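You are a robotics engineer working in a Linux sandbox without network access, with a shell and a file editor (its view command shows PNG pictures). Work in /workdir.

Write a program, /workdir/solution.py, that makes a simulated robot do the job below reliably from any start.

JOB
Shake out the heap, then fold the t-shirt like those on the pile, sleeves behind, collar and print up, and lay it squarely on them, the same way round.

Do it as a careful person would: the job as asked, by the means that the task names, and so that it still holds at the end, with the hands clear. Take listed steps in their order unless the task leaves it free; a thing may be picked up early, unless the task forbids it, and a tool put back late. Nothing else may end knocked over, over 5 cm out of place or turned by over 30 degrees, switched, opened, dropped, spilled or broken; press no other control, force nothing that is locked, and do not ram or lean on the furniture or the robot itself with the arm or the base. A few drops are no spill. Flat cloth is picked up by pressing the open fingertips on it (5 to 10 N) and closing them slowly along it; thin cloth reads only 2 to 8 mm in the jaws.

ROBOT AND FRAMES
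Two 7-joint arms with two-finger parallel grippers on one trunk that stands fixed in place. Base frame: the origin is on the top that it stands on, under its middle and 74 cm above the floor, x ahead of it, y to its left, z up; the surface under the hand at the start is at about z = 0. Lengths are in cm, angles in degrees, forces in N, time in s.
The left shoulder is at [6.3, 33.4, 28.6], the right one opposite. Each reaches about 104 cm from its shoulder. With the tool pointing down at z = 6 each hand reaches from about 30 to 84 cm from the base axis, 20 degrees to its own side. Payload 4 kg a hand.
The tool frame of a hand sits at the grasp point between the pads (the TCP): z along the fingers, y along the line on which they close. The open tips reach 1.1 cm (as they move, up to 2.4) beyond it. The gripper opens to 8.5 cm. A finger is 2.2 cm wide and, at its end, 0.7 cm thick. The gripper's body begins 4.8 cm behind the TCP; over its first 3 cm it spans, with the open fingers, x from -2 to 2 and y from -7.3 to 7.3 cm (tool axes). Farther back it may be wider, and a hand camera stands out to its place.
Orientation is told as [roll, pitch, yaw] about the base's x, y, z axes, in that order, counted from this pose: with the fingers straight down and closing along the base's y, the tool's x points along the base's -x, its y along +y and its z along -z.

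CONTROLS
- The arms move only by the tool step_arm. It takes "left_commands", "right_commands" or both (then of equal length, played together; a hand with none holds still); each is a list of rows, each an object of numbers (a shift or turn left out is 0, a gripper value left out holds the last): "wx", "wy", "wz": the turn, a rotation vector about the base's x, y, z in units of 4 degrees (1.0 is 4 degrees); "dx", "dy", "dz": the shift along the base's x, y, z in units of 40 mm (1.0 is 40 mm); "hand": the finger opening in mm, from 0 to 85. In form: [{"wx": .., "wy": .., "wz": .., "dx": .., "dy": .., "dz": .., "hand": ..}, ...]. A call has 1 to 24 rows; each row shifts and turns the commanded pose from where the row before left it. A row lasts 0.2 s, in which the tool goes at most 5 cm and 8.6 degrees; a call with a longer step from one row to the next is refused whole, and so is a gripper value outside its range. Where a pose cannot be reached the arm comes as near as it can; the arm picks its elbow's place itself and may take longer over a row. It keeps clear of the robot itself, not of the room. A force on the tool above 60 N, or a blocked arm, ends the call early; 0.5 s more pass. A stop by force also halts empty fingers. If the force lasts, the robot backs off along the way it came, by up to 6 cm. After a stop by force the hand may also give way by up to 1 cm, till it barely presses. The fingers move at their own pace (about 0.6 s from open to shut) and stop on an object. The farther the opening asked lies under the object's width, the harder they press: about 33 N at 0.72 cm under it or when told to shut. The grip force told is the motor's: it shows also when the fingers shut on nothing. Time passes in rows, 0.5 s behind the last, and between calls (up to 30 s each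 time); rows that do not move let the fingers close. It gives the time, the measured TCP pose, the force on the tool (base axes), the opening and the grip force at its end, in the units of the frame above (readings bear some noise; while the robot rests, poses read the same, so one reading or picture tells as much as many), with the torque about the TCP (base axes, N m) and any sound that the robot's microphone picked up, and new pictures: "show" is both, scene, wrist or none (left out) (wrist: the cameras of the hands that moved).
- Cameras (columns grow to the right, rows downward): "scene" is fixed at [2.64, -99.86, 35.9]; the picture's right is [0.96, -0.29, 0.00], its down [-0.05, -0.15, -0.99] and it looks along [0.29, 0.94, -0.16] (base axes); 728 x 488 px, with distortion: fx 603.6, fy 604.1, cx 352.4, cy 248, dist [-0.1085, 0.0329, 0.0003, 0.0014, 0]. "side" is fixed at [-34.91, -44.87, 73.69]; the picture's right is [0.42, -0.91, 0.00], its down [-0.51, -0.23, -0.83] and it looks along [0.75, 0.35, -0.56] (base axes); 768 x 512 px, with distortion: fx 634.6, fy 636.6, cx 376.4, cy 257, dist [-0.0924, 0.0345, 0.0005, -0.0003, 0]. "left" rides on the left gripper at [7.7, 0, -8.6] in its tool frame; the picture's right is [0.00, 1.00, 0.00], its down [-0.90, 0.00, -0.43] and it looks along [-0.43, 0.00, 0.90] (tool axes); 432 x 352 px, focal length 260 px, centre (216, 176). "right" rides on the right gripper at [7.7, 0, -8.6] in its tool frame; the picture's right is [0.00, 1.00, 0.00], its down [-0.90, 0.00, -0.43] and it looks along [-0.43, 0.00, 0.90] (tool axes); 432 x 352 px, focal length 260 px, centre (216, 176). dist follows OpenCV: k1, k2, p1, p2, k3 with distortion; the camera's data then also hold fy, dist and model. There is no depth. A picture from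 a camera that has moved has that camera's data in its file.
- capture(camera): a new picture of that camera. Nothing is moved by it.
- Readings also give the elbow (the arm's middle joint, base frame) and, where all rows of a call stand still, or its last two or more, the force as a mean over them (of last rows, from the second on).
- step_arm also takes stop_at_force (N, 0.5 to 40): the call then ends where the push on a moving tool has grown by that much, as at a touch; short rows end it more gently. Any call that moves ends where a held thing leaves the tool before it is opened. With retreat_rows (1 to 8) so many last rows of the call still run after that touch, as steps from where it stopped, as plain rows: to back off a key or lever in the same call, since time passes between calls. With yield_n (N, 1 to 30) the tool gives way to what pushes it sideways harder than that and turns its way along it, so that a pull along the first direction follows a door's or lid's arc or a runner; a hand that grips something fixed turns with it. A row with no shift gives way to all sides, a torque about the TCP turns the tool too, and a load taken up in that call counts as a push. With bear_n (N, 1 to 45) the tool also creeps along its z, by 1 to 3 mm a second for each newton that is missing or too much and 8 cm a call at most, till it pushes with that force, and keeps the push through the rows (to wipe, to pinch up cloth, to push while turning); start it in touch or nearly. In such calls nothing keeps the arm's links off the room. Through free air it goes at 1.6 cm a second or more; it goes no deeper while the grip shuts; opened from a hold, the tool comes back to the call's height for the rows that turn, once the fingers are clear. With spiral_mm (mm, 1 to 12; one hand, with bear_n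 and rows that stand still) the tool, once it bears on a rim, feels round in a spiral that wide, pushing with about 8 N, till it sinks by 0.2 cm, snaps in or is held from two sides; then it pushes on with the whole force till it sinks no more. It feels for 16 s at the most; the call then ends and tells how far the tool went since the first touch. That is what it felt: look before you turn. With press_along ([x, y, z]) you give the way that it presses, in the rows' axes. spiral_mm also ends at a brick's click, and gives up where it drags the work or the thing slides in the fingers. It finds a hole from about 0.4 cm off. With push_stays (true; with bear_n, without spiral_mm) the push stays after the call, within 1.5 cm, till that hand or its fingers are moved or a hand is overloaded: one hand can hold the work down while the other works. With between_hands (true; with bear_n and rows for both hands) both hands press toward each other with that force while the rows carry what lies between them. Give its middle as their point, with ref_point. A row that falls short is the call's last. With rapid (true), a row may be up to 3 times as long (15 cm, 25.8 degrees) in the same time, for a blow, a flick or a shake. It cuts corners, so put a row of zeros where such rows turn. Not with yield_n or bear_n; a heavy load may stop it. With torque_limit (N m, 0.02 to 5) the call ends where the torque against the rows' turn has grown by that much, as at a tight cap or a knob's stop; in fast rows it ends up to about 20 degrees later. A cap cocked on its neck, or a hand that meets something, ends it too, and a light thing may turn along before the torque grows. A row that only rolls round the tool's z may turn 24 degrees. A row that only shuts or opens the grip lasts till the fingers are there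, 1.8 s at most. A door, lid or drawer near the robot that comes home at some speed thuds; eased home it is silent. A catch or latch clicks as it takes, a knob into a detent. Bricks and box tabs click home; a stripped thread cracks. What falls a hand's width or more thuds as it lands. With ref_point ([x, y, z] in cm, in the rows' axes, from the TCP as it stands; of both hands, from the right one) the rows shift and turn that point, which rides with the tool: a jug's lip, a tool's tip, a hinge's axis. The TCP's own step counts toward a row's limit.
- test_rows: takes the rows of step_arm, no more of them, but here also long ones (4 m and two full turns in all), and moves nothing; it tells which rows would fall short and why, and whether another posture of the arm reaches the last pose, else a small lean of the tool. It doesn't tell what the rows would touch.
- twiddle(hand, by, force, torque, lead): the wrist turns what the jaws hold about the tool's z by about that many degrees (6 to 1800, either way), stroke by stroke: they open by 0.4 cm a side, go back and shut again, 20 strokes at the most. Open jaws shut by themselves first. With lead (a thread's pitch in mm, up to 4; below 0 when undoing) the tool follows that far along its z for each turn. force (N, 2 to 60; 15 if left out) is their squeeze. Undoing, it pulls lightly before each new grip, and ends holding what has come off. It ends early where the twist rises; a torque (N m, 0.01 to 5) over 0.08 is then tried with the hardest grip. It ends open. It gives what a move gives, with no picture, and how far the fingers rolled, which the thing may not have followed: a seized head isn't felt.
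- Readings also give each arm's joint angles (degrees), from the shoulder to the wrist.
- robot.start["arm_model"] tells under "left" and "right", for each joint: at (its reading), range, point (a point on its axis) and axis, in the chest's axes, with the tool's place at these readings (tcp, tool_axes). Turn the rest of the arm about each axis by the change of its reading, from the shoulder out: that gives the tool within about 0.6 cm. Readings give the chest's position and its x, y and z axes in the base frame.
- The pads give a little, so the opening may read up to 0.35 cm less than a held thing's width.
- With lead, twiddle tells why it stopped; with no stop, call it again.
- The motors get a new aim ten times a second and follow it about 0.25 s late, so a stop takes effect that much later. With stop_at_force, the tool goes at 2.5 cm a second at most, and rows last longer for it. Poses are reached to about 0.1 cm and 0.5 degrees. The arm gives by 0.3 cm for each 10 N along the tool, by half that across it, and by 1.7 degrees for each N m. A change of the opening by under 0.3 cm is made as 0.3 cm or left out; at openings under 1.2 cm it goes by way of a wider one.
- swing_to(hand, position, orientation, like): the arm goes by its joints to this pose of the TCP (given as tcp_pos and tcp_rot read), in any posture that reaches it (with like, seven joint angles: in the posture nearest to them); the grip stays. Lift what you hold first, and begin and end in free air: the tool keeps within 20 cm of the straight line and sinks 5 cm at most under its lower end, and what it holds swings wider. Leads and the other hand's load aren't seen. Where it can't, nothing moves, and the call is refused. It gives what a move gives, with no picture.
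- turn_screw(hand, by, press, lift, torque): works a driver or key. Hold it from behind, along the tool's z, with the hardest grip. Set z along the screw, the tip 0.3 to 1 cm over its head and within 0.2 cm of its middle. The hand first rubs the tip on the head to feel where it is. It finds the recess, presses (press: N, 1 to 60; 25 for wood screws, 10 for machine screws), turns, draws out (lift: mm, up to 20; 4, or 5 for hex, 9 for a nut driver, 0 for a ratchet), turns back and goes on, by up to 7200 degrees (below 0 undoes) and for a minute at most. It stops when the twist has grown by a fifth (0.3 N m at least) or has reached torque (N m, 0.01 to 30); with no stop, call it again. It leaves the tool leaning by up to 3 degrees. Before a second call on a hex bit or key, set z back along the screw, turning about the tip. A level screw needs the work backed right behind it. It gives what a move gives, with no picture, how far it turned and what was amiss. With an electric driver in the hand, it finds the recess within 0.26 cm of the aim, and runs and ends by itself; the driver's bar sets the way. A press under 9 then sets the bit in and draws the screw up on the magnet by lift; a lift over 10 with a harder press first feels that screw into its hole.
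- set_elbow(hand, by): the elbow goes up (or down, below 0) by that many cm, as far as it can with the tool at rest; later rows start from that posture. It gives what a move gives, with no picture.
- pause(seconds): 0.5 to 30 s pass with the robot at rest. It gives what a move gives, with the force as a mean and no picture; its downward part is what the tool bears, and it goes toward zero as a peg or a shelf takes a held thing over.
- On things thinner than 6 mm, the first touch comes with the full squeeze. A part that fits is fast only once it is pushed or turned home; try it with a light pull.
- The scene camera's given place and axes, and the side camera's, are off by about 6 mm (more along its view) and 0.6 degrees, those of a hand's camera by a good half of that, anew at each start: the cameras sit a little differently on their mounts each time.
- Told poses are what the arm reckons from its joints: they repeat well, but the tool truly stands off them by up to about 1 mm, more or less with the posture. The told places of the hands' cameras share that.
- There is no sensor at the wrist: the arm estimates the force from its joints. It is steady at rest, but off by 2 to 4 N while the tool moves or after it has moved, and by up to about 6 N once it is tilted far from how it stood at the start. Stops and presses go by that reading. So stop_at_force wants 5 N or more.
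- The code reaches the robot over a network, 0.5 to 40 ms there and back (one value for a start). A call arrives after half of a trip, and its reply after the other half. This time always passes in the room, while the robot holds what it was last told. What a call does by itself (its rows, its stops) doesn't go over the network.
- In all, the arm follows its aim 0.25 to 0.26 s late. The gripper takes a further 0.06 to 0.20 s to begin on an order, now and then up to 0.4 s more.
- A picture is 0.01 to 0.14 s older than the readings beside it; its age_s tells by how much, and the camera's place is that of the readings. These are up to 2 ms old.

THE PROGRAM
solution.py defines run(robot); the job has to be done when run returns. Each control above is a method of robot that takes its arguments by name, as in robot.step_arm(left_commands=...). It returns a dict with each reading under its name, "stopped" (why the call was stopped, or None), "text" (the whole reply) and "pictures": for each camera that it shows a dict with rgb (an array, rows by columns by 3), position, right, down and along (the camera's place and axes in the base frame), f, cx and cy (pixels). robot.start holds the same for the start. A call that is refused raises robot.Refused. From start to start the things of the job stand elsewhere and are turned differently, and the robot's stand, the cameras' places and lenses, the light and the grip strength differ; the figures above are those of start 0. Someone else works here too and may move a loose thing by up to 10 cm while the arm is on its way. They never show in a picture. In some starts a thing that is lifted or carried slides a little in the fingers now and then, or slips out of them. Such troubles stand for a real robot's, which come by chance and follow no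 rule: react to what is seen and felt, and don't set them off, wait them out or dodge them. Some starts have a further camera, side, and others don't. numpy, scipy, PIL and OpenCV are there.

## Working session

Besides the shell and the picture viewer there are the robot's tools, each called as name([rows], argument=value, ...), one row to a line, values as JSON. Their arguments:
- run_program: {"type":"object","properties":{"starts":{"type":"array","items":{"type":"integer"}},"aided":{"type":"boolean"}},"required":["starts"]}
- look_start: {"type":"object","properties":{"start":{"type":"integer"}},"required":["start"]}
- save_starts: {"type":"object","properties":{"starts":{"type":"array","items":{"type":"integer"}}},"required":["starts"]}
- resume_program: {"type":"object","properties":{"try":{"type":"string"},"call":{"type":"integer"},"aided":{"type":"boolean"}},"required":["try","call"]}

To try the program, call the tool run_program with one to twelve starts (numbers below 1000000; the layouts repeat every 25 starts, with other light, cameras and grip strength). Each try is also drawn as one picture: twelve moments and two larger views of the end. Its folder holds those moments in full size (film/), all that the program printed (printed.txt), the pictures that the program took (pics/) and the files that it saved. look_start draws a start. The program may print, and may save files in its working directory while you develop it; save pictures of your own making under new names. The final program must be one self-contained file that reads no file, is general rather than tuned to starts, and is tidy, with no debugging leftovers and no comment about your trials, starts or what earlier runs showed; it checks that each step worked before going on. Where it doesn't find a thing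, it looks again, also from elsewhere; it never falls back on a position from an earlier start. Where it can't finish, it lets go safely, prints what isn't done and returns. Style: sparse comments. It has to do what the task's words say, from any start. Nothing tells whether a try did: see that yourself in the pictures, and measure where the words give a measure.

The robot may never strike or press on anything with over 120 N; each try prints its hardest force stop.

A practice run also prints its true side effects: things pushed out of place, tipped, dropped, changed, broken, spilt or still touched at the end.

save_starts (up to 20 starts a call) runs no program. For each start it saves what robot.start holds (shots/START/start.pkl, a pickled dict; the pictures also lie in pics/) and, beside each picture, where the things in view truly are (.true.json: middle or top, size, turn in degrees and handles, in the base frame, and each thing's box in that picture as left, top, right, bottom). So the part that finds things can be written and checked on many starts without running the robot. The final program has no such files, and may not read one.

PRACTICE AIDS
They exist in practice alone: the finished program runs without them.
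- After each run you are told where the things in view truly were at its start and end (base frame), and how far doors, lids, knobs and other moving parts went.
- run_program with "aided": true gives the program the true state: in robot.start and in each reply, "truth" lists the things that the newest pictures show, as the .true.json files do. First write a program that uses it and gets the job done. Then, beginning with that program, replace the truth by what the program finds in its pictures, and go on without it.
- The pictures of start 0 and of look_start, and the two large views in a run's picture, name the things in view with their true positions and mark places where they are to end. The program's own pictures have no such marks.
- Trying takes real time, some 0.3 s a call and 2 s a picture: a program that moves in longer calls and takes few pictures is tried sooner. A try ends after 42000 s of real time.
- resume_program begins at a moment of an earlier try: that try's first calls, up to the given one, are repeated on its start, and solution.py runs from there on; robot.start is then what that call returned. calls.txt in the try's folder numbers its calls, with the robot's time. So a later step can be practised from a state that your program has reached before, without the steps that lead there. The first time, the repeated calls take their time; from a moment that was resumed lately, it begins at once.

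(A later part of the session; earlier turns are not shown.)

View /workdir/runs/015_start207/film.png

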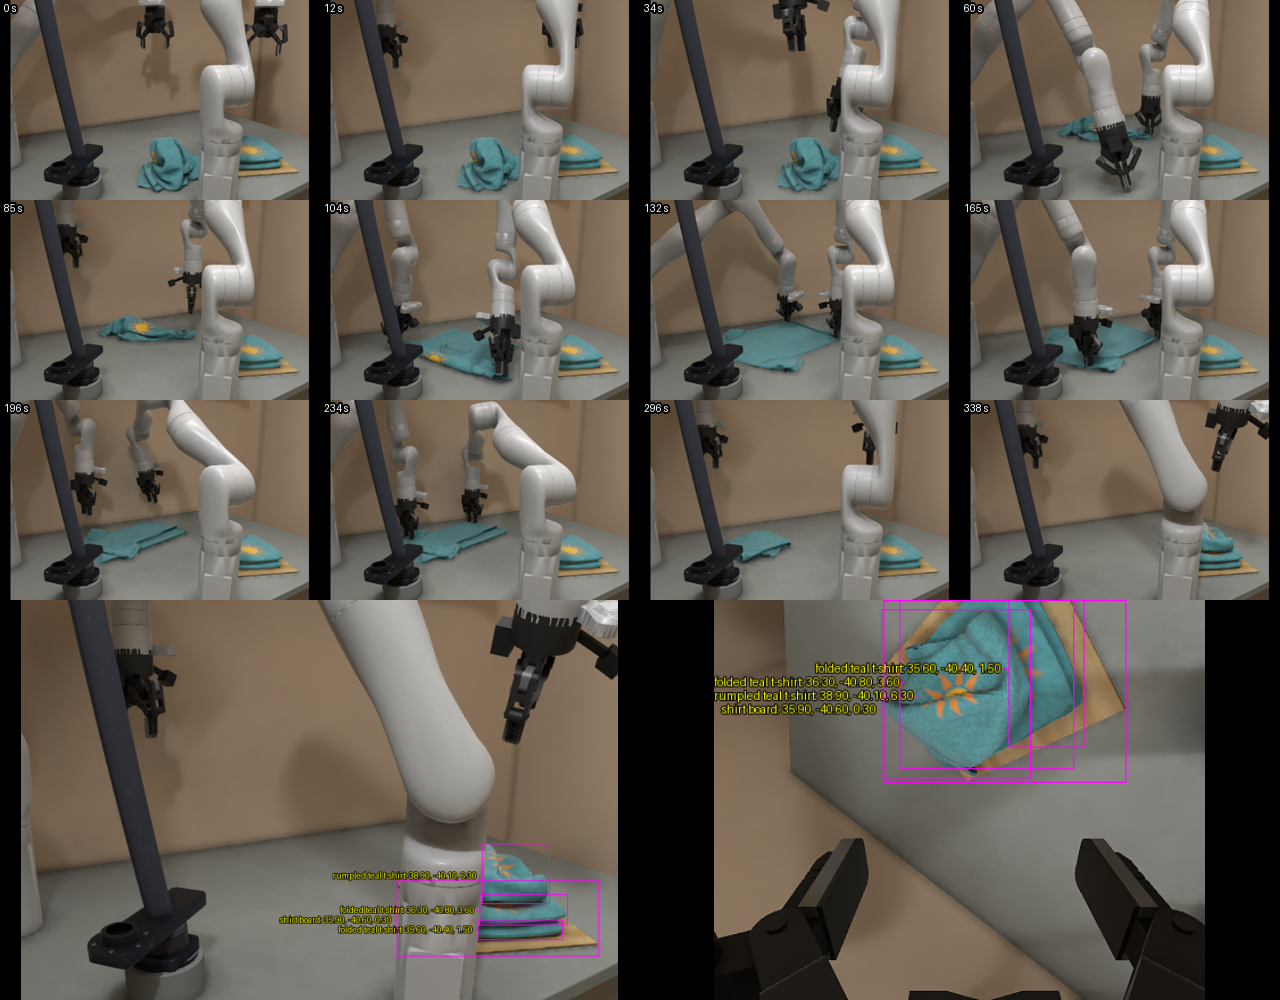

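```bash
cd /workdir; wc -l src/*.py dev/*.py; cat src/a_core.py src/b_motion.py
```

```text
   247 src/a_core.py
   155 src/b_motion.py
   243 src/c_vision.py
   135 src/d_shape.py
   113 src/e_look.py
   115 src/f_plan.py
    63 src/g_hands.py
   361 src/h_job.py
    77 src/z_dev.py
    15 dev/e1.py
    19 dev/e2.py
    32 dev/e3.py
     7 dev/e4.py
     9 dev/e5.py
    45 dev/e6.py
    54 dev/e7.py
    16 dev/e8.py
    52 dev/fake.py
    35 dev/kin0.py
    14 dev/layouts.py
    54 dev/lib0.py
    16 dev/load.py
    15 dev/mont.py
    36 dev/ortho.py
    20 dev/ov.py
    20 dev/sheet.py
    15 dev/story.py
     4 dev/t.py
     4 dev/t2.py
    48 dev/tablefit.py
    21 dev/tile.py
     6 dev/v1.py
     9 dev/views.py
    20 dev/x_common.py
  2095 total
"""Shake out a t-shirt, fold it and lay it on the pile. Lengths in cm, angles in degrees, base frame."""
import itertools

import cv2
import numpy as np
from scipy import ndimage, optimize
from scipy.spatial import distance
from scipy.spatial.transform import Rotation

HANDS = ("left", "right")
OTHER = {"left": "right", "right": "left"}
UP = np.array([0.0, 0.0, 1.0])
DOWN_POSE = np.diag([-1.0, 1.0, -1.0])
CAMERA_AT = np.array([7.7, 0.0, -8.6])
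CAMERA_AXES = np.array([[0.0, 1.0, 0.0], [-0.903, 0.0, -0.43], [-0.43, 0.0, 0.903]])  # right, down, along
CEILING = 78.5  # underside of the wall cupboard, less a margin
TABLE_SIZE = (80.0, 120.0)


class Trouble(Exception):
    """A step did not work; look again and choose anew."""


# ---------------------------------------------------------------- geometry

def unit(v):
    v = np.asarray(v, float)
    return v / max(np.linalg.norm(v), 1e-9)


def heading(angle):
    return np.array([np.cos(np.radians(angle)), np.sin(np.radians(angle))])


def bearing(v):
    return float(np.degrees(np.arctan2(v[1], v[0])))


def wrap(angle):
    return (angle + 180.0) % 360.0 - 180.0


def across(v):
    return np.array([-v[1], v[0]])


def at(xy, z):
    return np.array([xy[0], xy[1], z], float)


def about(axis, angle):
    """Rotation matrices about axis 1 (y) or 2 (z) for an array of angles in radians."""
    i, j = ((2, 0), (0, 1))[axis - 1]
    m = np.zeros(np.shape(angle) + (3, 3))
    m[..., axis, axis] = 1
    m[..., i, i] = m[..., j, j] = np.cos(angle)
    m[..., j, i] = np.sin(angle)
    m[..., i, j] = -m[..., j, i]
    return m


def pose(xy, z, yaw, lean=(0.0, 0.0)):
    """A hand pose: the TCP, the bearing of the camera's side, and how far the hand leans toward x and y."""
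    return np.array([xy[0], xy[1], z, yaw, lean[0], lean[1]], float)


def tool_axes(poses):
    poses = np.atleast_2d(poses)
    tip = np.stack([-poses[:, 5], poses[:, 4], 0 * poses[:, 4]], 1)
    return (Rotation.from_rotvec(tip, degrees=True).as_matrix()
            @ about(2, np.radians(poses[:, 3])) @ np.diag([1.0, -1.0, -1.0]))


def poses_of(points, axes):
    back = -axes[:, :, 2]
    slope = np.hypot(back[:, 0], back[:, 1])
    lean = back[:, :2] * (np.degrees(np.arctan2(slope, back[:, 2])) / np.maximum(slope, 1e-9))[:, None]
    upright = Rotation.from_rotvec(np.c_[lean[:, 1], -lean[:, 0], 0 * slope], degrees=True).as_matrix() @ axes
    yaw = np.degrees(np.unwrap(np.arctan2(upright[:, 1, 0], upright[:, 0, 0])))
    return np.c_[points, yaw, lean]


def in_rows(ways, step=4.8, turn=8.2):
    """Cuts ways (hand -> equally many poses) into equally many steps, each short enough for a row."""
    ways = {h: np.asarray(w, float) for h, w in ways.items()}
    cost = 1e-6
    for way in ways.values():
        d = np.diff(way, axis=0)
        lean = np.linalg.norm(way[:, 4:], axis=1)
        spin = np.linalg.norm(d[:, 3:], axis=1) * (1 + np.maximum(lean[1:], lean[:-1]) / 230)
        cost = np.maximum(cost, np.maximum(np.linalg.norm(d[:, :3], axis=1) / step, spin / turn))
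    knots = np.r_[0, np.cumsum(cost)]
    t = np.linspace(0, knots[-1], int(np.ceil(knots[-1])) + 1)
    return {h: np.stack([np.interp(t, knots, c) for c in w.T], 1) for h, w in ways.items()}


def from_segments(points, rods):
    """The distance of points from the nearest of some rods (end, end, radius)."""
    flat = np.reshape(points, (-1, 3)).T.astype("f4")
    a, b, radius = (np.array(c, "f4") for c in zip(*rods))
    length = np.linalg.norm(b - a, axis=1)[:, None]
    way = (b - a) / length
    t = way @ flat - (way * a).sum(1)[:, None]
    squares = (flat * flat).sum(0) - 2 * a @ flat + (a * a).sum(1)[:, None] - t * t + (t - np.clip(t, 0, length)) ** 2
    return (np.sqrt(np.abs(squares)) - radius[:, None]).min(0).reshape(np.shape(points)[:-1])


class Frame:
    """A place and a bearing on the table; u runs along the bearing, v to its left."""

    def __init__(self, centre, angle):
        self.centre, self.angle = np.array(centre[:2], float), float(angle)
        self.u, self.v = heading(angle), heading(angle + 90)

    def world(self, uv):
        return self.centre + np.asarray(uv, float) @ np.array([self.u, self.v])

    def carry(self, poses):
        """Hand poses that are given in this frame, in the base frame."""
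        leans = self.world(poses[..., 4:]) - self.centre
        return np.concatenate([self.world(poses[..., :2]), poses[..., 2:4] + [0, self.angle], leans], -1)

    def local(self, xy):
        return (np.asarray(xy, float)[..., :2] - self.centre) @ np.array([self.u, self.v]).T


class Table(Frame):
    """u points at the wall; the origin is the far left corner."""

    def from_wall(self, points):
        return -self.local(points)[..., 0]

    def inside(self, points):
        uv = self.local(points)
        return np.minimum(-uv, uv + TABLE_SIZE).min(-1)


# ---------------------------------------------------------------- the arms

class Arm:
    """Elbow-up kinematics of one arm and a model of its bulk as balls."""

    HAND = np.array([[0, 0, -31, 5], [0, 0, -25, 4.6], [0, 0, -19, 4.2], [0, 0, -14, 4.2], [0, 0, -9, 4.2],
                     [7.7, 0, -9, 2.2], [5.5, 2.6, -14, 2.6], [5.5, -2.6, -14, 2.6], [-5, 0, -9, 2.2],
                     [0, 4.6, -6, 2.4], [0, -4.6, -6, 2.4], [0, 1.5, -1, 1.6], [0, -1.5, -1, 1.6]], float)
    UPPER, FORE = np.array([0.3, 0.55, 0.8, 1.0]), np.array([0.25, 0.5, 0.75])
    RADII = np.r_[5.5, 5.5, 6, 6.5, 5.5, 5, 4.6, HAND[:, 3]]
    LIMITS = np.array([[-170, -120, 5, -170, -114, -168], [170, 120, 143.5, 170, 114, 168]], float)

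    def __init__(self, start, hand):
        model = start["arm_model"][hand]
        points = np.array(model["point"]) + start["chest position"]
        self.shoulder = at(points[0], points[1][2])
        self.upper = np.linalg.norm(points[3] - points[1])
        self.fore = np.linalg.norm(points[5] - points[3])
        self.tool = np.linalg.norm(np.array(model["tcp"]) - model["point"][5])

    def joints(self, poses):
        """Swing, shoulder, elbow and the three wrist angles, with the axes of the tool."""
        poses = np.atleast_2d(poses)
        axes = tool_axes(poses)
        v = poses[:, :3] - self.tool * axes[:, :, 2] - self.shoulder
        swing = np.arctan2(v[:, 1], v[:, 0])
        bend = ((v ** 2).sum(1) - self.upper ** 2 - self.fore ** 2) / (2 * self.upper * self.fore)
        elbow = np.arccos(np.clip(bend, -1, 1))
        lift = (np.arctan2(np.hypot(v[:, 0], v[:, 1]), v[:, 2])
                - np.arctan2(self.fore * np.sin(elbow), self.upper + self.fore * np.cos(elbow)))
        m = np.swapaxes(about(2, swing) @ about(1, lift + elbow), 1, 2) @ axes * [-1, -1, 1]
        s = np.where(m[:, 0, 2] < 0, -1, 1)
        wrist = (np.arctan2(s * m[:, 1, 2], s * m[:, 0, 2]), s * np.arccos(np.clip(m[:, 2, 2], -1, 1)),
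                 np.arctan2(s * m[:, 2, 1], -s * m[:, 2, 0]))
        return np.degrees(np.stack([swing, lift, elbow, *wrist], 1)), axes

    def poses(self, q):
        q = np.radians(q)
        upper = about(2, q[:, 0]) @ about(1, q[:, 1])
        fore = upper @ about(1, q[:, 2])
        axes = fore @ about(2, q[:, 3]) @ about(1, q[:, 4]) @ about(2, q[:, 5]) * [-1, -1, 1]
        tcp = self.shoulder + self.upper * upper[:, :, 2] + self.fore * fore[:, :, 2] + self.tool * axes[:, :, 2]
        return poses_of(tcp, axes)

    def body(self, poses):
        """The balls' centres and the joints' slack, counted so that it compares with a clearance in cm."""
        poses = np.atleast_2d(poses)
        q, axes = self.joints(poses)
        r = np.radians(q)
        elbow = self.shoulder + self.upper * (about(2, r[:, 0]) @ about(1, r[:, 1]))[:, :, 2]
        hand = poses[:, None, :3] + np.swapaxes(axes @ self.HAND[:, :3].T, 1, 2)
        upper = self.shoulder + self.UPPER[:, None] * (elbow - self.shoulder)[:, None]
        fore = elbow[:, None] + self.FORE[:, None] * (hand[:, 0] - elbow)[:, None]
        slack = np.minimum(q - self.LIMITS[0], self.LIMITS[1] - q).min(1) * 0.6
        stretch = self.upper + self.fore - 1.0 - np.linalg.norm(hand[:, 0] - self.shoulder, axis=1)
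        return np.concatenate([upper, fore, hand], 1), np.minimum(slack, stretch), q


class Room:
    """Knows how much room the arms have."""

    FIXED = [((0, 0, 11), (-15.5, 0, 72), 2.0), ((-15.5, 0, 72), (-15.5, 0, 110), 3.0),
             ((-8, 0, 10.5), (5, 0, 10.5), 3.0), ((0, 0, 0), (0, 0, 4), 4.8)]
    GAP = 2.5

    def __init__(self, start, table):
        self.arms = {h: Arm(start, h) for h in HANDS}
        self.bases = {h: (at(arm.shoulder, 0), arm.shoulder, 6.0) for h, arm in self.arms.items()}
        self.table, self.pile = table, None

    def alone(self, hand, poses):
        """The room to spare at each pose, without regard to the other arm; also the balls and joints."""
        balls, spare, q = self.arms[hand].body(poses)
        radii, z, uv = Arm.RADII, balls[..., 2], self.table.local(balls.reshape(-1, 3)).reshape(len(balls), -1, 2)
        gaps = np.minimum(-uv[..., 0], from_segments(balls, self.FIXED + [self.bases[OTHER[hand]]]))
        gaps[:, 8:] = np.minimum(gaps[:, 8:], from_segments(balls[:, 8:], [self.bases[hand]]))
        gaps = np.minimum(gaps - self.GAP, uv[..., 1] + TABLE_SIZE[1] + 5) - radii
        gaps = np.minimum(gaps, 3 * np.minimum(CEILING - radii - z, z - np.where(radii > 2, radii + 0.5, -99)))
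        return np.minimum(spare, gaps.min(1)), balls, q

    def around(self, points):
        """How far points are from the wall, the mast and the arms' bases."""
        return np.minimum(self.table.from_wall(points), from_segments(points, self.FIXED + list(self.bases.values())))

    def hanging(self, way):
        """The room that a folded shirt has as it hangs from a hand on its way."""
        side = heading(way[:, 3]).T
        points = np.array([np.c_[way[:, :2] + s * side, way[:, 2] - z] for s in (-8, 0, 8) for z in (4, 12, 21)])
        return np.minimum(self.around(points).min(0) - 1.5, self.table.inside(way) + 4)

    def apart(self, a, b):
        """The room between each set of balls of one arm and each of the other."""
        gaps = distance.cdist(np.swapaxes(a, 0, 1).reshape(-1, 3), np.swapaxes(b, 0, 1).reshape(-1, 3))
        gaps = (gaps.reshape(len(Arm.RADII), -1) - Arm.RADII[:, None]).min(0).reshape(len(a), -1, len(b))
        return (gaps - Arm.RADII[:, None]).min(1) - self.GAP

    def spare(self, ways, moving=True):
        """The least room along ways (hand -> poses, or one pose for a hand at rest)."""
        least, balls = 99.0, []
        for hand, way in ways.items():
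            room, b, q = self.alone(hand, way)
            balls.append(b)
            if len(room) > 1 or not moving:
                least = min(least, room.min())
            if moving and len(q) > 1 and np.abs(np.diff(q, axis=0)).max() > 45:
                return -50.0
        if len(balls) == 2:
            gaps = self.apart(*balls)
            least = min(least, (gaps if 1 in gaps.shape else gaps.diagonal()).min())
        return least


class Rig:
    """Moves the arms and keeps their newest readings."""

    def __init__(self, robot, room):
        self.robot, self.room, self.state = robot, room, robot.start
        self.random = np.random.default_rng(0)

    def now(self, hand):
        axes = Rotation.from_euler("xyz", self.state[hand + "_tcp_rot"], degrees=True).as_matrix() @ DOWN_POSE
        return poses_of(np.array([self.state[hand + "_tcp_pos"]]), axes[None])[0]

    def width(self, hand):
        return self.state[hand + "_width"]

    def holds(self, hand):
        return 0.06 < self.width(hand) < 4.5 and self.state[hand + "_finger_force"] > 3

    def picture(self, camera):
        return self.robot.capture(camera=camera)["pictures"][camera]

    def settle(self):
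        self.state = self.robot.pause(seconds=0.5)

    def play(self, rows, **options):
        """Gives why the rows were stopped, or None."""
        self.state = self.robot.step_arm(**{h + "_commands": r for h, r in rows.items()}, **options)
        return self.state["stopped"]

    @staticmethod
    def rows(way, opening=None):
        axes = tool_axes(way)
        turns = Rotation.from_matrix(axes[1:] @ np.swapaxes(axes[:-1], 1, 2)).as_rotvec(degrees=True)
        steps = np.c_[np.diff(way[:, :3], axis=0), turns] / 4
        rows = [dict(zip(("dx", "dy", "dz", "wx", "wy", "wz"), map(float, s))) for s in steps]
        if opening is not None:
            rows[0]["hand"] = opening
        return rows

    def from_here(self, hand, way):
        way = np.atleast_2d(np.array(way, float))
        here = self.now(hand)
        here[3] = way[0, 3] + wrap(here[3] - way[0, 3])
        return np.vstack([here, way])

    def follow(self, ways, step=4.8, opening=None):
        """Leads the hands along their ways together, also on past a slip, and checks that they got there."""
        ways = in_rows({h: self.from_here(h, w) for h, w in ways.items()}, step)
        count = len(next(iter(ways.values()))) - 1
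        size = int(np.ceil(count / np.ceil(count / 24)))
        for i in range(0, count, size):
            part = {h: w[i:i + size + 1] for h, w in ways.items()}
            holding = [h for h in HANDS if self.holds(h)]
            stopped = self.play({h: self.rows(w, opening) for h, w in part.items()})
            if stopped:
                self.settle()
                if all(map(self.holds, holding)):
                    raise Trouble(stopped)
                done = i + sum(np.linalg.norm(w[:, :3] - self.now(h)[:3], axis=1) for h, w in part.items()).argmin()
                return self.follow({h: w[min(done + 1, count):] for h, w in ways.items()}, step, opening)
        for hand, way in ways.items():
            if np.linalg.norm(self.now(hand)[:3] - way[-1, :3]) > 1.5:
                raise Trouble(f"the {hand} hand fell short")

    def route(self, hand, start, goal, other, floor=16.0, loaded=False):
        """A free way for one hand while the other rests, or None. Knots in joint space are bent till it is free."""
        room, arm = self.room, self.room.arms[hand]
        resting = room.alone(OTHER[hand], other)[1]

        def gaps(way):
            spare, balls, q = room.alone(hand, way)
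            return np.minimum(np.minimum(spare, room.apart(balls, resting)[:, 0]), room.hanging(way) if loaded else 99), q

        ends = gaps(np.array([start, goal]))[0]
        if ends[1] < -1.8:
            return None
        need = min(0.0, ends.min() - 0.4)
        raised = [p + [0, 0, max(floor - p[2], 0), 0, 0, 0] for p in (start, goal)]
        for i, p in enumerate((start, goal)):
            if gaps(raised[i][None])[0][0] < need:
                raised[i] = p
        first, last = arm.joints(np.array(raised))[0]
        lowest = min(floor, raised[0][2], raised[1][2]) - 2

        def judge(vias):
            knots = np.vstack([first, vias, last])
            middle = arm.poses(np.vstack([np.linspace(a, b, 10) for a, b in zip(knots, knots[1:])]))
            way = np.vstack([start, middle, goal])
            way[:, 3] = np.unwrap(way[:, 3], period=360)
            way = in_rows({hand: way})[hand]
            gap, q = gaps(way)
            least = min(gap.min(), middle[:, 2].min() - lowest, 45 - np.abs(np.diff(q, axis=0)).max())
            return 20 * min(least - need, 0) - (np.maximum(2 - gap, 0) ** 1.5).sum() - 0.3 * len(way), least, way, vias

        best = judge(np.linspace(first, last, 5)[1:-1])
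        for attempt in range(900 if loaded else 400):
            if best[1] > (min(1.5, ends.min() - 0.1) if attempt < 80 else need):
                break
            bend = np.outer(self.random.choice([0, 0.5, 1], 3), self.random.normal(size=6) * (self.random.random(6) < 0.5))
            vias = best[3] + bend * [25, 15, 20, 10, 15, 40] * self.random.choice([0.3, 1])
            best = max(best, judge(np.clip(vias, Arm.LIMITS[0] + 2, Arm.LIMITS[1] - 2)), key=lambda c: c[0])
        return best[2] if best[1] >= need else None

    def travel(self, goals, opening=None):
        """Takes empty hands to their goals, one after the other."""
        for detour in (False, True):
            for order in itertools.permutations(goals):
                legs = [(h, self.rest(h)) for h in HANDS] * detour + [(h, goals[h]) for h in order]
                for legs in (legs, legs[1::-1] + legs[2:])[:1 + detour]:
                    place, ways = {h: self.now(h) for h in HANDS}, []
                    for hand, goal in legs:
                        ways.append(self.route(hand, place[hand], goal, place[OTHER[hand]]))
                        place[hand] = goal
                        if ways[-1] is None:
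                            break
                    else:
                        for (hand, _), way in zip(legs, ways):
                            self.follow({hand: way[1:]}, opening=opening)
                            self.raise_elbow(hand)
                        return
        raise Trouble("no free way for the arms")

    def raise_elbow(self, hand):
        """Brings the elbow back into the upright plane that the plans count on."""
        arm, here = self.room.arms[hand], self.now(hand)
        balls, _, (q,) = arm.body(here)
        off, roll = np.linalg.norm(balls[0, 3] - self.state[hand + "_elbow"]), abs(self.state[hand + "_joint angles"][2])
        if roll > 60 or (roll > 35 and abs(q[1]) > 12) or off > 8:
            side = 1 if hand == "left" else -1
            try:
                self.state = self.robot.swing_to(
                    hand=hand, position=self.state[hand + "_tcp_pos"], orientation=self.state[hand + "_tcp_rot"],
                    like=[float(a) for a in (-side * q[0], q[1], 0, q[2], side * q[3], q[4], side * q[5])])
            except self.robot.Refused:
                pass
        elif off > 4:
            self.state = self.robot.set_elbow(hand=hand, by=15)

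    def rest(self, hand, avoid=None):
        """A pose beside the working place, clear of the wall and of the other arm's way."""
        base = self.room.arms[hand].shoulder[:2]
        bearings = np.arange(45, -100, -7) * (1 if hand == "left" else -1)
        poses = np.array([pose(base + 27 * heading(a), z, a) for a in bearings for z in (30, 38)])
        room, balls, _ = self.room.alone(hand, poses)
        if avoid is not None:
            room = np.minimum(room, self.room.apart(balls, self.room.alone(OTHER[hand], avoid)[1]).min(1) - 1)
        return poses[np.argmax(room >= min(2.0, room.max()))]

    def bring(self, ways, opening):
        """Takes the hands to the beginnings of their ways; a hand that has none goes aside."""
        goals = {h: np.atleast_2d(w)[0] for h, w in ways.items()}
        for hand in set(HANDS) - set(ways):
            goals[hand] = self.rest(hand, np.atleast_2d(ways[OTHER[hand]]))
        self.travel({h: g for h, g in goals.items() if h in ways or np.linalg.norm(self.now(h)[:3] - g[:3]) > 2}, opening)
```

```bash
cd /workdir; cat src/c_vision.py src/d_shape.py
```

```text
# ---------------------------------------------------------------- pictures

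def rays(pic, points):
    d = np.asarray(points, float) - pic["position"]
    depth = d @ pic["along"]
    near = np.maximum(depth, 1e-3)
    return d @ pic["right"] / near, d @ pic["down"] / near, depth


def project(pic, points):
    x, y, depth = rays(pic, points)
    r2 = x * x + y * y
    hidden = (depth < 1) | (r2 > 1.5)
    if "dist" in pic:
        k1, k2, p1, p2, k3 = pic["dist"]
        gain = 1 + k1 * r2 + k2 * r2 ** 2 + k3 * r2 ** 3
        x, y = (x * gain + 2 * p1 * x * y + p2 * (r2 + 2 * x * x),
                y * gain + p1 * (r2 + 2 * y * y) + 2 * p2 * x * y)
    u, v = pic["cx"] + pic["f"] * x, pic["cy"] + pic.get("fy", pic["f"]) * y
    return np.where(hidden, -9, u).astype("f4"), np.where(hidden, -9, v).astype("f4")


def sample(pic, image, points):
    """The image's values at a grid of points; NaN where they are out of view."""
    u, v = project(pic, points)
    return cv2.remap(image, u, v, cv2.INTER_LINEAR, borderMode=cv2.BORDER_CONSTANT, borderValue=[np.nan] * 4)


def logs(rgb, blur=0.7):
    return np.log(cv2.GaussianBlur(rgb.astype("f4"), (0, 0), blur) + 6)


def tealness(lg):
    return np.minimum(lg[..., 1], lg[..., 2] + 0.12) - lg[..., 0] - 1.5 * np.maximum(lg[..., 2] - lg[..., 1] - 0.15, 0)


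def yellowness(lg):
    return (lg[..., 0] + lg[..., 1]) / 2 - lg[..., 2]


def behind_fingers(x, y):
    return ((y > 0.1 + np.clip(np.abs(x) - 0.5, 0, 0.2)) & (np.abs(x) > 0.29)) | (y > 0.52)


def blocked(pic, room, poses, own=None):
    """Where the robot itself is in the picture."""
    height, width = pic["rgb"].shape[:2]
    mask = np.zeros((height, width), "u1")
    rods = Room.FIXED + list(room.bases.values())
    balls = [(c, r) for a, b, r in rods for c in np.linspace(a, b, int(np.linalg.norm(np.subtract(a, b)) / r) + 2)]
    for hand, p in poses.items():
        body = list(zip(room.arms[hand].body(p)[0][0], Arm.RADII + 1.0))
        balls += body[:3] if hand == own else body
    for centre, radius in balls:
        depth = rays(pic, centre)[2]
        u, v = project(pic, centre)
        if depth > radius and u != -9:
            reach = np.linalg.norm(centre - pic["position"])
            cv2.circle(mask, (int(u), int(v)), int(pic["f"] * radius * reach / depth ** 2), 1, -1)
    if own:
        y, x = (np.mgrid[:height, :width] - np.array([pic["cy"], pic["cx"]])[:, None, None]) / pic["f"]
        bright = pic["rgb"].max(-1)
        dark = ndimage.binary_opening(bright < 0.62 * np.median(bright), iterations=2, border_value=1)
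        mask |= ndimage.binary_dilation(dark & behind_fingers(x * 1.1, y + 0.06), iterations=7)
    return mask > 0


def find_table(pics):
    """Fits the table's outline: it is grey, and the wall and the floor around it are warmer in colour."""
    images = []
    for pic in pics:
        lg = logs(pic["rgb"], 0.9)
        lg[(tealness(lg) > 0.15) | (lg.max(-1) < np.log(40))] = np.nan
        images.append(lg[..., 0] - lg[..., 2] + 0.25 * lg[..., 1])
        images.append(lg[..., 0] - lg[..., 2])

    def steps(angle, wall, side, lengthwise, far):
        frame = Frame((0, 0), angle)
        grid = np.stack(np.meshgrid(wall, side, indexing="ij"), -1)
        points = np.dstack([frame.world(grid), np.zeros(grid.shape[:2])])
        total = 0
        for pic, image in zip(pics, images[(0 if far else 1)::2]):
            seen = sample(pic, image, points)
            seen = seen if lengthwise else seen.T
            total = total + np.nan_to_num(np.clip(seen[2:] - seen[:-2], -0.15, 0.15))
        return np.pad(total, ((1, 1), (0, 0)))

    grid = np.arange(-130.0, 130.5)
    depth, length = (int(s) for s in TABLE_SIZE)
    best = (-np.inf,)
    for angle in np.arange(-75, 76, 1.5):
        ends = np.cumsum(ndimage.maximum_filter1d(steps(angle, grid, grid, True, False), 1, 0), 1)
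        sides = np.cumsum(steps(angle, grid, grid, False, False), 1)
        u, v = np.meshgrid(np.arange(150, 130 + depth), np.arange(135, 125 + length), indexing="ij")
        edges = [ends[u, v] - ends[u, v - length], ends[u - depth, v - length] - ends[u - depth, v],
                 sides[v, u] - sides[v, u - depth], sides[v - length, u - depth] - sides[v - length, u]]
        score = sum(ndimage.uniform_filter(np.sign(e) * np.abs(e) ** 0.8, 3) for e in edges)
        i = np.unravel_index(score.argmax(), score.shape)
        best = max(best, (score[i], angle, grid[u[i]], grid[v[i]]))
    _, rough, wall, side = best
    offsets = wall + np.arange(-6, 6, 0.4)
    fits = []
    for angle in rough + np.arange(-2.5, 2.6, 0.5):
        score = steps(angle, offsets, side - np.arange(2, length - 2), True, True).sum(1)
        fits.append((score.max(), angle, offsets[score.argmax()]))
    _, angle, wall = max(fits)
    return Table(Frame((0, 0), angle).world([wall, side]), angle)


class View:
    """A picture with its colours set against the table's grey: where cloth is, and where the print."""

    def __init__(self, pic, room, poses, own=None):
        self.pic = pic
        hidden = blocked(pic, room, poses, own)
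        lg = logs(pic["rgb"], 0.5)
        grid = np.stack(np.meshgrid(*(-np.arange(3, s - 2, 1.5) for s in TABLE_SIZE)), -1)
        grey = sample(pic, np.where((hidden | (tealness(lg) > 0.15))[..., None], np.nan, lg),
                      np.dstack([room.table.world(grid), np.zeros(grid.shape[:2])])).reshape(-1, 3)
        grey = grey[np.isfinite(grey[:, 0])]
        if len(grey) > 40:
            lg = lg - np.median(grey - grey.mean(1, keepdims=True), axis=0).astype("f4")
        teal = tealness(lg)
        level = np.median(teal[teal > 0.3]) if (teal > 0.3).sum() > 50 else 0.6
        teal = np.clip(teal / np.clip(0.75 * level, 0.35, 0.6), 0, 1)
        lit = lg.max(-1) > np.log(26)
        sun = self.print_in(lg, teal > 0.5)
        whole = ndimage.binary_closing((teal > 0.5) | sun, iterations=4)
        holes = ndimage.binary_fill_holes(whole) & ~whole & ndimage.binary_dilation(sun, iterations=25)
        rim = (whole | holes) & ndimage.binary_dilation(sun | holes, iterations=7)
        self.layers = np.dstack([np.maximum(teal * lit, rim), sun, lg[..., 1]]).astype("f4")
        self.layers[hidden & (self.layers[..., 0] < 0.7)] = np.nan

    @staticmethod
    def print_in(lg, teal):
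        """The warm patches that lie in teal; strong yellow may also lie at its edge."""
        labels, count = ndimage.label((lg[..., 0] - lg[..., 2] > 0.35) & (lg[..., 0] > np.log(45)))
        index = np.arange(count + 1)
        ring = np.where(ndimage.maximum_filter(labels, 7) > 0, 0, ndimage.maximum_filter(labels, 11))
        share = np.bincount(ring.ravel(), teal.ravel(), count + 1) / (np.bincount(ring.ravel(), None, count + 1) + 1)
        yellow = ndimage.mean((yellowness(lg) > 0.9) & (lg[..., 0] - lg[..., 1] < 0.35), labels, index)
        within = (index > 0) & (share > 0.62)
        beside = np.isin(index, labels[ndimage.binary_dilation(within[labels], iterations=6)])
        return (within | ((index > 0) & (yellow > 0.25) & (beside | (share > 0.2))))[labels]


class Chart:
    """What the views agree on, seen from above at the height z."""

    CELL = 0.25

    def __init__(self, views, table, z=0.4):
        self.table, self.views, self.z = table, views, z
        grid = np.stack(np.meshgrid(*(-np.arange(-4, s + 4, self.CELL) for s in TABLE_SIZE), indexing="ij"), -1)
        self.xy = table.world(grid)
        points = np.dstack([self.xy, np.full(grid.shape[:2], z)])
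        self.layers = np.array([sample(v.pic, v.layers, points) for v in views])
        known = np.isfinite(self.layers[..., 0])
        self.count = known.sum(0)
        self.on_table = table.inside(self.xy) > 0
        cloth = np.where(known, self.layers[..., 0], 1).min(0) > 0.5
        self.cloth = ndimage.binary_opening(cloth & (self.count > 0), iterations=1)
        self.sun = np.nan_to_num(self.layers[..., 1]).max(0) > 0.5

    def cells(self, xy):
        return (4 - self.table.local(xy)) / self.CELL

    def place(self, cells):
        return self.table.world(4 - np.asarray(cells, float) * self.CELL)

    def read(self, image, xy):
        cells = self.cells(xy)
        return ndimage.map_coordinates(image.astype("f4"), np.moveaxis(cells, -1, 0), order=1, mode="nearest")

    def blobs(self, mask, least):
        """The connected parts of at least so many square cm, largest first."""
        labels, count = ndimage.label(mask)
        areas = np.bincount(labels.ravel())[1:] * self.CELL ** 2
        return [labels == i + 1 for i in np.argsort(-areas) if areas[i] >= least]

    def behind(self, pile):
        """Where the pile stands, or hides the table from one of the views."""
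        eyes = [np.array(view.pic["position"]) for view in self.views]
        places = [self.xy] + [self.xy + (e[:2] - self.xy) * (pile.top - self.z) / (e[2] - self.z) for e in eyes]
        return np.min([pile.distance(xy) for xy in places], 0) < -1.5

    def middle(self, mask):
        return self.xy[mask].mean(0)

    def area(self, mask):
        return mask.sum() * self.CELL ** 2


class Pile(Frame):
    """The top shirt of the pile; u points at its collar."""

    def __init__(self, centre, angle, length, width, top):
        super().__init__(centre, angle)
        self.length, self.width, self.top = length, width, top

    def distance(self, xy):
        """How far points are outside the pile and its board."""
        out = np.abs(self.local(xy)) - [self.length / 2 + 3, self.width / 2 + 3]
        return np.linalg.norm(np.maximum(out, 0), axis=-1) + np.minimum(out.max(-1), 0)


def box_of(points, rough):
    """The rectangle that fits the points, with its u within 30 degrees of the rough bearing."""
    fits = []
    for angle in rough + np.arange(-30, 30, 0.5):
        uv = Frame((0, 0), angle).local(points)
        low, high = np.percentile(uv, [1.5, 98.5], axis=0)
        fits.append((np.prod(high - low), angle))
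    frame = Frame((0, 0), min(fits)[1])
    low, high = np.percentile(frame.local(points), [0.3, 99.7], axis=0)
    return Frame(frame.world((low + high) / 2), frame.angle), high - low


def read_pile(views, table, near):
    """Measures a folded shirt with its print up from two or more views, or gives None."""
    lines = []
    for view in views:
        chart = Chart([view], table, 4.0)
        suns = chart.blobs(ndimage.binary_opening(chart.sun & chart.cloth, iterations=5), 8)
        suns = [m for m in map(chart.middle, suns) if np.linalg.norm(m - near) < 16]
        if suns:
            lines.append((np.array(view.pic["position"]), unit(at(suns[0], 4.0) - view.pic["position"])))
    if len(lines) < 2:
        return None
    flat = [np.eye(3) - np.outer(d, d) for _, d in lines]
    sun = np.linalg.lstsq(sum(flat), sum(f @ p for f, (p, _) in zip(flat, lines)), rcond=None)[0]
    chart = Chart(views, table, sun[2] - 0.4)
    tops = [b for b in chart.blobs(ndimage.binary_fill_holes(chart.cloth), 200) if chart.read(b, sun[None])[0] > 0.5]
    if not tops:
        return None
    top = ndimage.binary_opening(tops[0], iterations=4)
    box, (length, width) = box_of(chart.xy[top], bearing(chart.middle(top) - sun[:2]))
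    if not (15 < width < 26 and 18 < length < 30 and chart.area(top) > 0.8 * length * width):
        return None
    # The box misses the rounded sides and the points of the collar.
    return Pile(box.world([0.45, 0]), box.angle, length + 1.1, width + 0.8, sun[2] + 0.5)


# ---------------------------------------------------------------- the shirt's outline

HALF_LENGTH, HALF_WIDTH = 21.7, 16.0
ARMPIT, SHOULDER, NECK = (4.1, 16.0), (18.1, 13.5), (21.7, 5.2)
PATTERN = [(-HALF_LENGTH, HALF_WIDTH), ARMPIT, (4.1, 21.0), (10.5, 24.5), SHOULDER, NECK, (19.8, 0.0)]


def mirrored(points):
    points = np.array(points, float)
    return np.vstack([points, points[::-1] * [1, -1]])


def along(points, step=1.0):
    points = np.array(points, float)
    knots = np.r_[0, np.cumsum(np.linalg.norm(np.diff(points, axis=0), axis=1))]
    t = np.linspace(0, knots[-1], int(knots[-1] / step) + 2)
    return np.stack([np.interp(t, knots, c) for c in points.T], 1)


class Shape:
    """A patch of cloth on a chart. Its outline runs counter-clockwise in steps of half a cm."""

    def __init__(self, chart, mask):
        self.chart, self.mask = chart, ndimage.binary_fill_holes(mask)
        self.centre, self.area = chart.middle(self.mask), chart.area(self.mask)
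        self.sun = chart.sun & self.mask
        depth = ndimage.distance_transform_edt(self.mask) - ndimage.distance_transform_edt(~self.mask)
        self.depth = ndimage.gaussian_filter((depth - 0.5 * np.sign(depth)) * chart.CELL, 1.0).astype("f4")
        rim = max(cv2.findContours(self.mask.astype("u1"), cv2.RETR_EXTERNAL, cv2.CHAIN_APPROX_NONE)[0], key=len)
        rim = ndimage.gaussian_filter1d(chart.place(rim[:, 0, ::-1]), 1.5, axis=0, mode="wrap")
        rim = rim if cv2.contourArea(rim.astype("f4"), True) > 0 else rim[::-1]
        self.outline = along(np.vstack([rim, rim[0]]), 0.5)[:-1]

    def inside(self, xy):
        """How far points lie inside the outline."""
        return self.chart.read(self.depth, np.atleast_2d(xy))

    def inset(self, point, direction, depth):
        """The place that lies so deep inside the edge which is met on going from the point in that direction."""
        line = point + np.arange(-5, 8, 0.1)[:, None] * direction
        within = self.inside(line) > 0
        edges = np.flatnonzero(within[:-1] & ~within[1:])
        if not len(edges):
            raise Trouble("the cloth has no edge where one is expected")
        return line[edges[np.abs(edges - 50).argmin()]] + (0.05 - depth) * direction

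    def corners(self, least=40):
        """The places along the outline where it turns outward, and by how much."""
        z = self.outline @ [1, 1j]
        turn = np.degrees(np.angle((np.roll(z, -7) - z) / (z - np.roll(z, 7))))
        peaks = np.flatnonzero((turn >= ndimage.maximum_filter1d(turn, 9, mode="wrap")) & (turn > least))
        return peaks, turn

    def stitching(self, edge):
        """How plainly a dark seam runs inside a stretch of the outline."""
        inward = across(unit(edge[-1] - edge[0]))
        points = edge[:, None] + np.arange(0.25, 3.5, 0.125)[:, None] * inward
        best = 0.0
        for layer in self.chart.layers:
            shade = self.chart.read(layer[..., 2], points)
            dips = np.minimum(shade[:, :-10], shade[:, 10:]) - shade[:, 5:-5]
            dips = dips[np.isfinite(dips).all(1)]
            if len(dips) > len(edge) / 3:
                dips = ndimage.maximum_filter1d(ndimage.uniform_filter1d(dips, 7, axis=0), 3, axis=1)
                best = max(best, np.percentile(dips, 30, axis=0).max())
        return best

    def hems(self):
        """Edges that may be the hem, the likeliest first: a cost, a frame whose u points inward, the width."""
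        peaks, turn = self.corners()
        found = []
        for i, j in itertools.permutations(peaks, 2):
            edge = np.roll(self.outline, -i, axis=0)[:(j - i) % len(self.outline) + 1]
            width = np.linalg.norm(edge[-1] - edge[0])
            if not (25 < width < 35 and len(edge) < 2.5 * width):
                continue
            frame = Frame((edge[0] + edge[-1]) / 2, bearing(edge[-1] - edge[0]) + 90)
            bow = np.abs(frame.local(edge)[:, 0]).max()
            cost = (abs(width - 31) / 2 + bow / 2 + (abs(turn[i] - 75) + abs(turn[j] - 75)) / 60
                    + 2.5 * max(0, 1 - self.stitching(edge[4:-4]) / 0.04))
            found.append((cost, frame, width))
        return sorted(found, key=lambda f: f[0])

    def tip(self, index, depth=2.3):
        """A place to pinch just inside a corner."""
        corner = self.outline[index]
        near = self.chart.xy[self.mask]
        return corner + depth * unit(near[np.linalg.norm(near - corner, axis=1) < 4].mean(0) - corner)

    def fit(self, frame, points):
        """Moves the frame till the points (u, v) lie on the outline."""
        def placed(x):
            return Frame(frame.world(x[:2]), frame.angle + 3 * x[2])

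        def off(x):
            return self.inside(placed(x).world(points)).astype(float)

        def slopes(x):
            return np.stack([(off(x + d) - off(x - d)) / 0.2 for d in 0.1 * np.eye(3)], 1)

        x = np.zeros(3)
        for scale in (2.0, 0.4):
            x = optimize.least_squares(off, x, slopes, loss="cauchy", f_scale=scale, max_nfev=25).x
        return placed(x)

    def beyond(self, frame, polygon):
        """How far the cloth sticks out of a polygon (u, v)."""
        polygon = np.array(polygon, "f4")
        return max(-cv2.pointPolygonTest(polygon, (float(u), float(v)), True) for u, v in frame.local(self.outline))


class Spread:
    """How well an outline agrees with a flat shirt that has the given sides (1, -1) folded in to half a width."""

    def __init__(self, shape, guess, folded, half):
        edges, tops, limits, self.folded = [], [], [], folded
        for side in (1, -1):
            if side in folded:
                edge, top = [(-18, half), (17, half)], [(20.3, half - 1)]
                limit = [(-HALF_LENGTH, half), (0, half), (7, half + 6), (14, half + 6), (20, half)]
            else:
                edge, top, limit = [(-18, HALF_WIDTH), (1, HALF_WIDTH)], [SHOULDER], PATTERN[:-2]
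            edges.append(along(edge) * [1, side])
            tops.append(along(top + PATTERN[-2:], 0.5) * [1, side])
            limits.append((np.array(limit + PATTERN[-2:]) * [1, side])[::side])
        self.frame = shape.fit(guess, np.vstack(edges + tops))
        self.sides = {s: shape.inside(self.frame.world(e)) for s, e in zip((1, -1), edges)}
        top = shape.inside(self.frame.world(np.vstack(tops)))
        self.hem = shape.inside(self.frame.world(along([(-HALF_LENGTH, 2 - half), (-HALF_LENGTH, half - 2)])))
        self.beyond = shape.beyond(self.frame, np.vstack(limits))
        off = np.concatenate([*self.sides.values(), top])
        self.misfit, self.missing = np.minimum(np.abs(off), 2.5).mean(), -off.min()
        self.good = self.misfit < 0.65 and self.missing < 2.0 and self.beyond < 2.5 and self.hem.min() > -3.0
```

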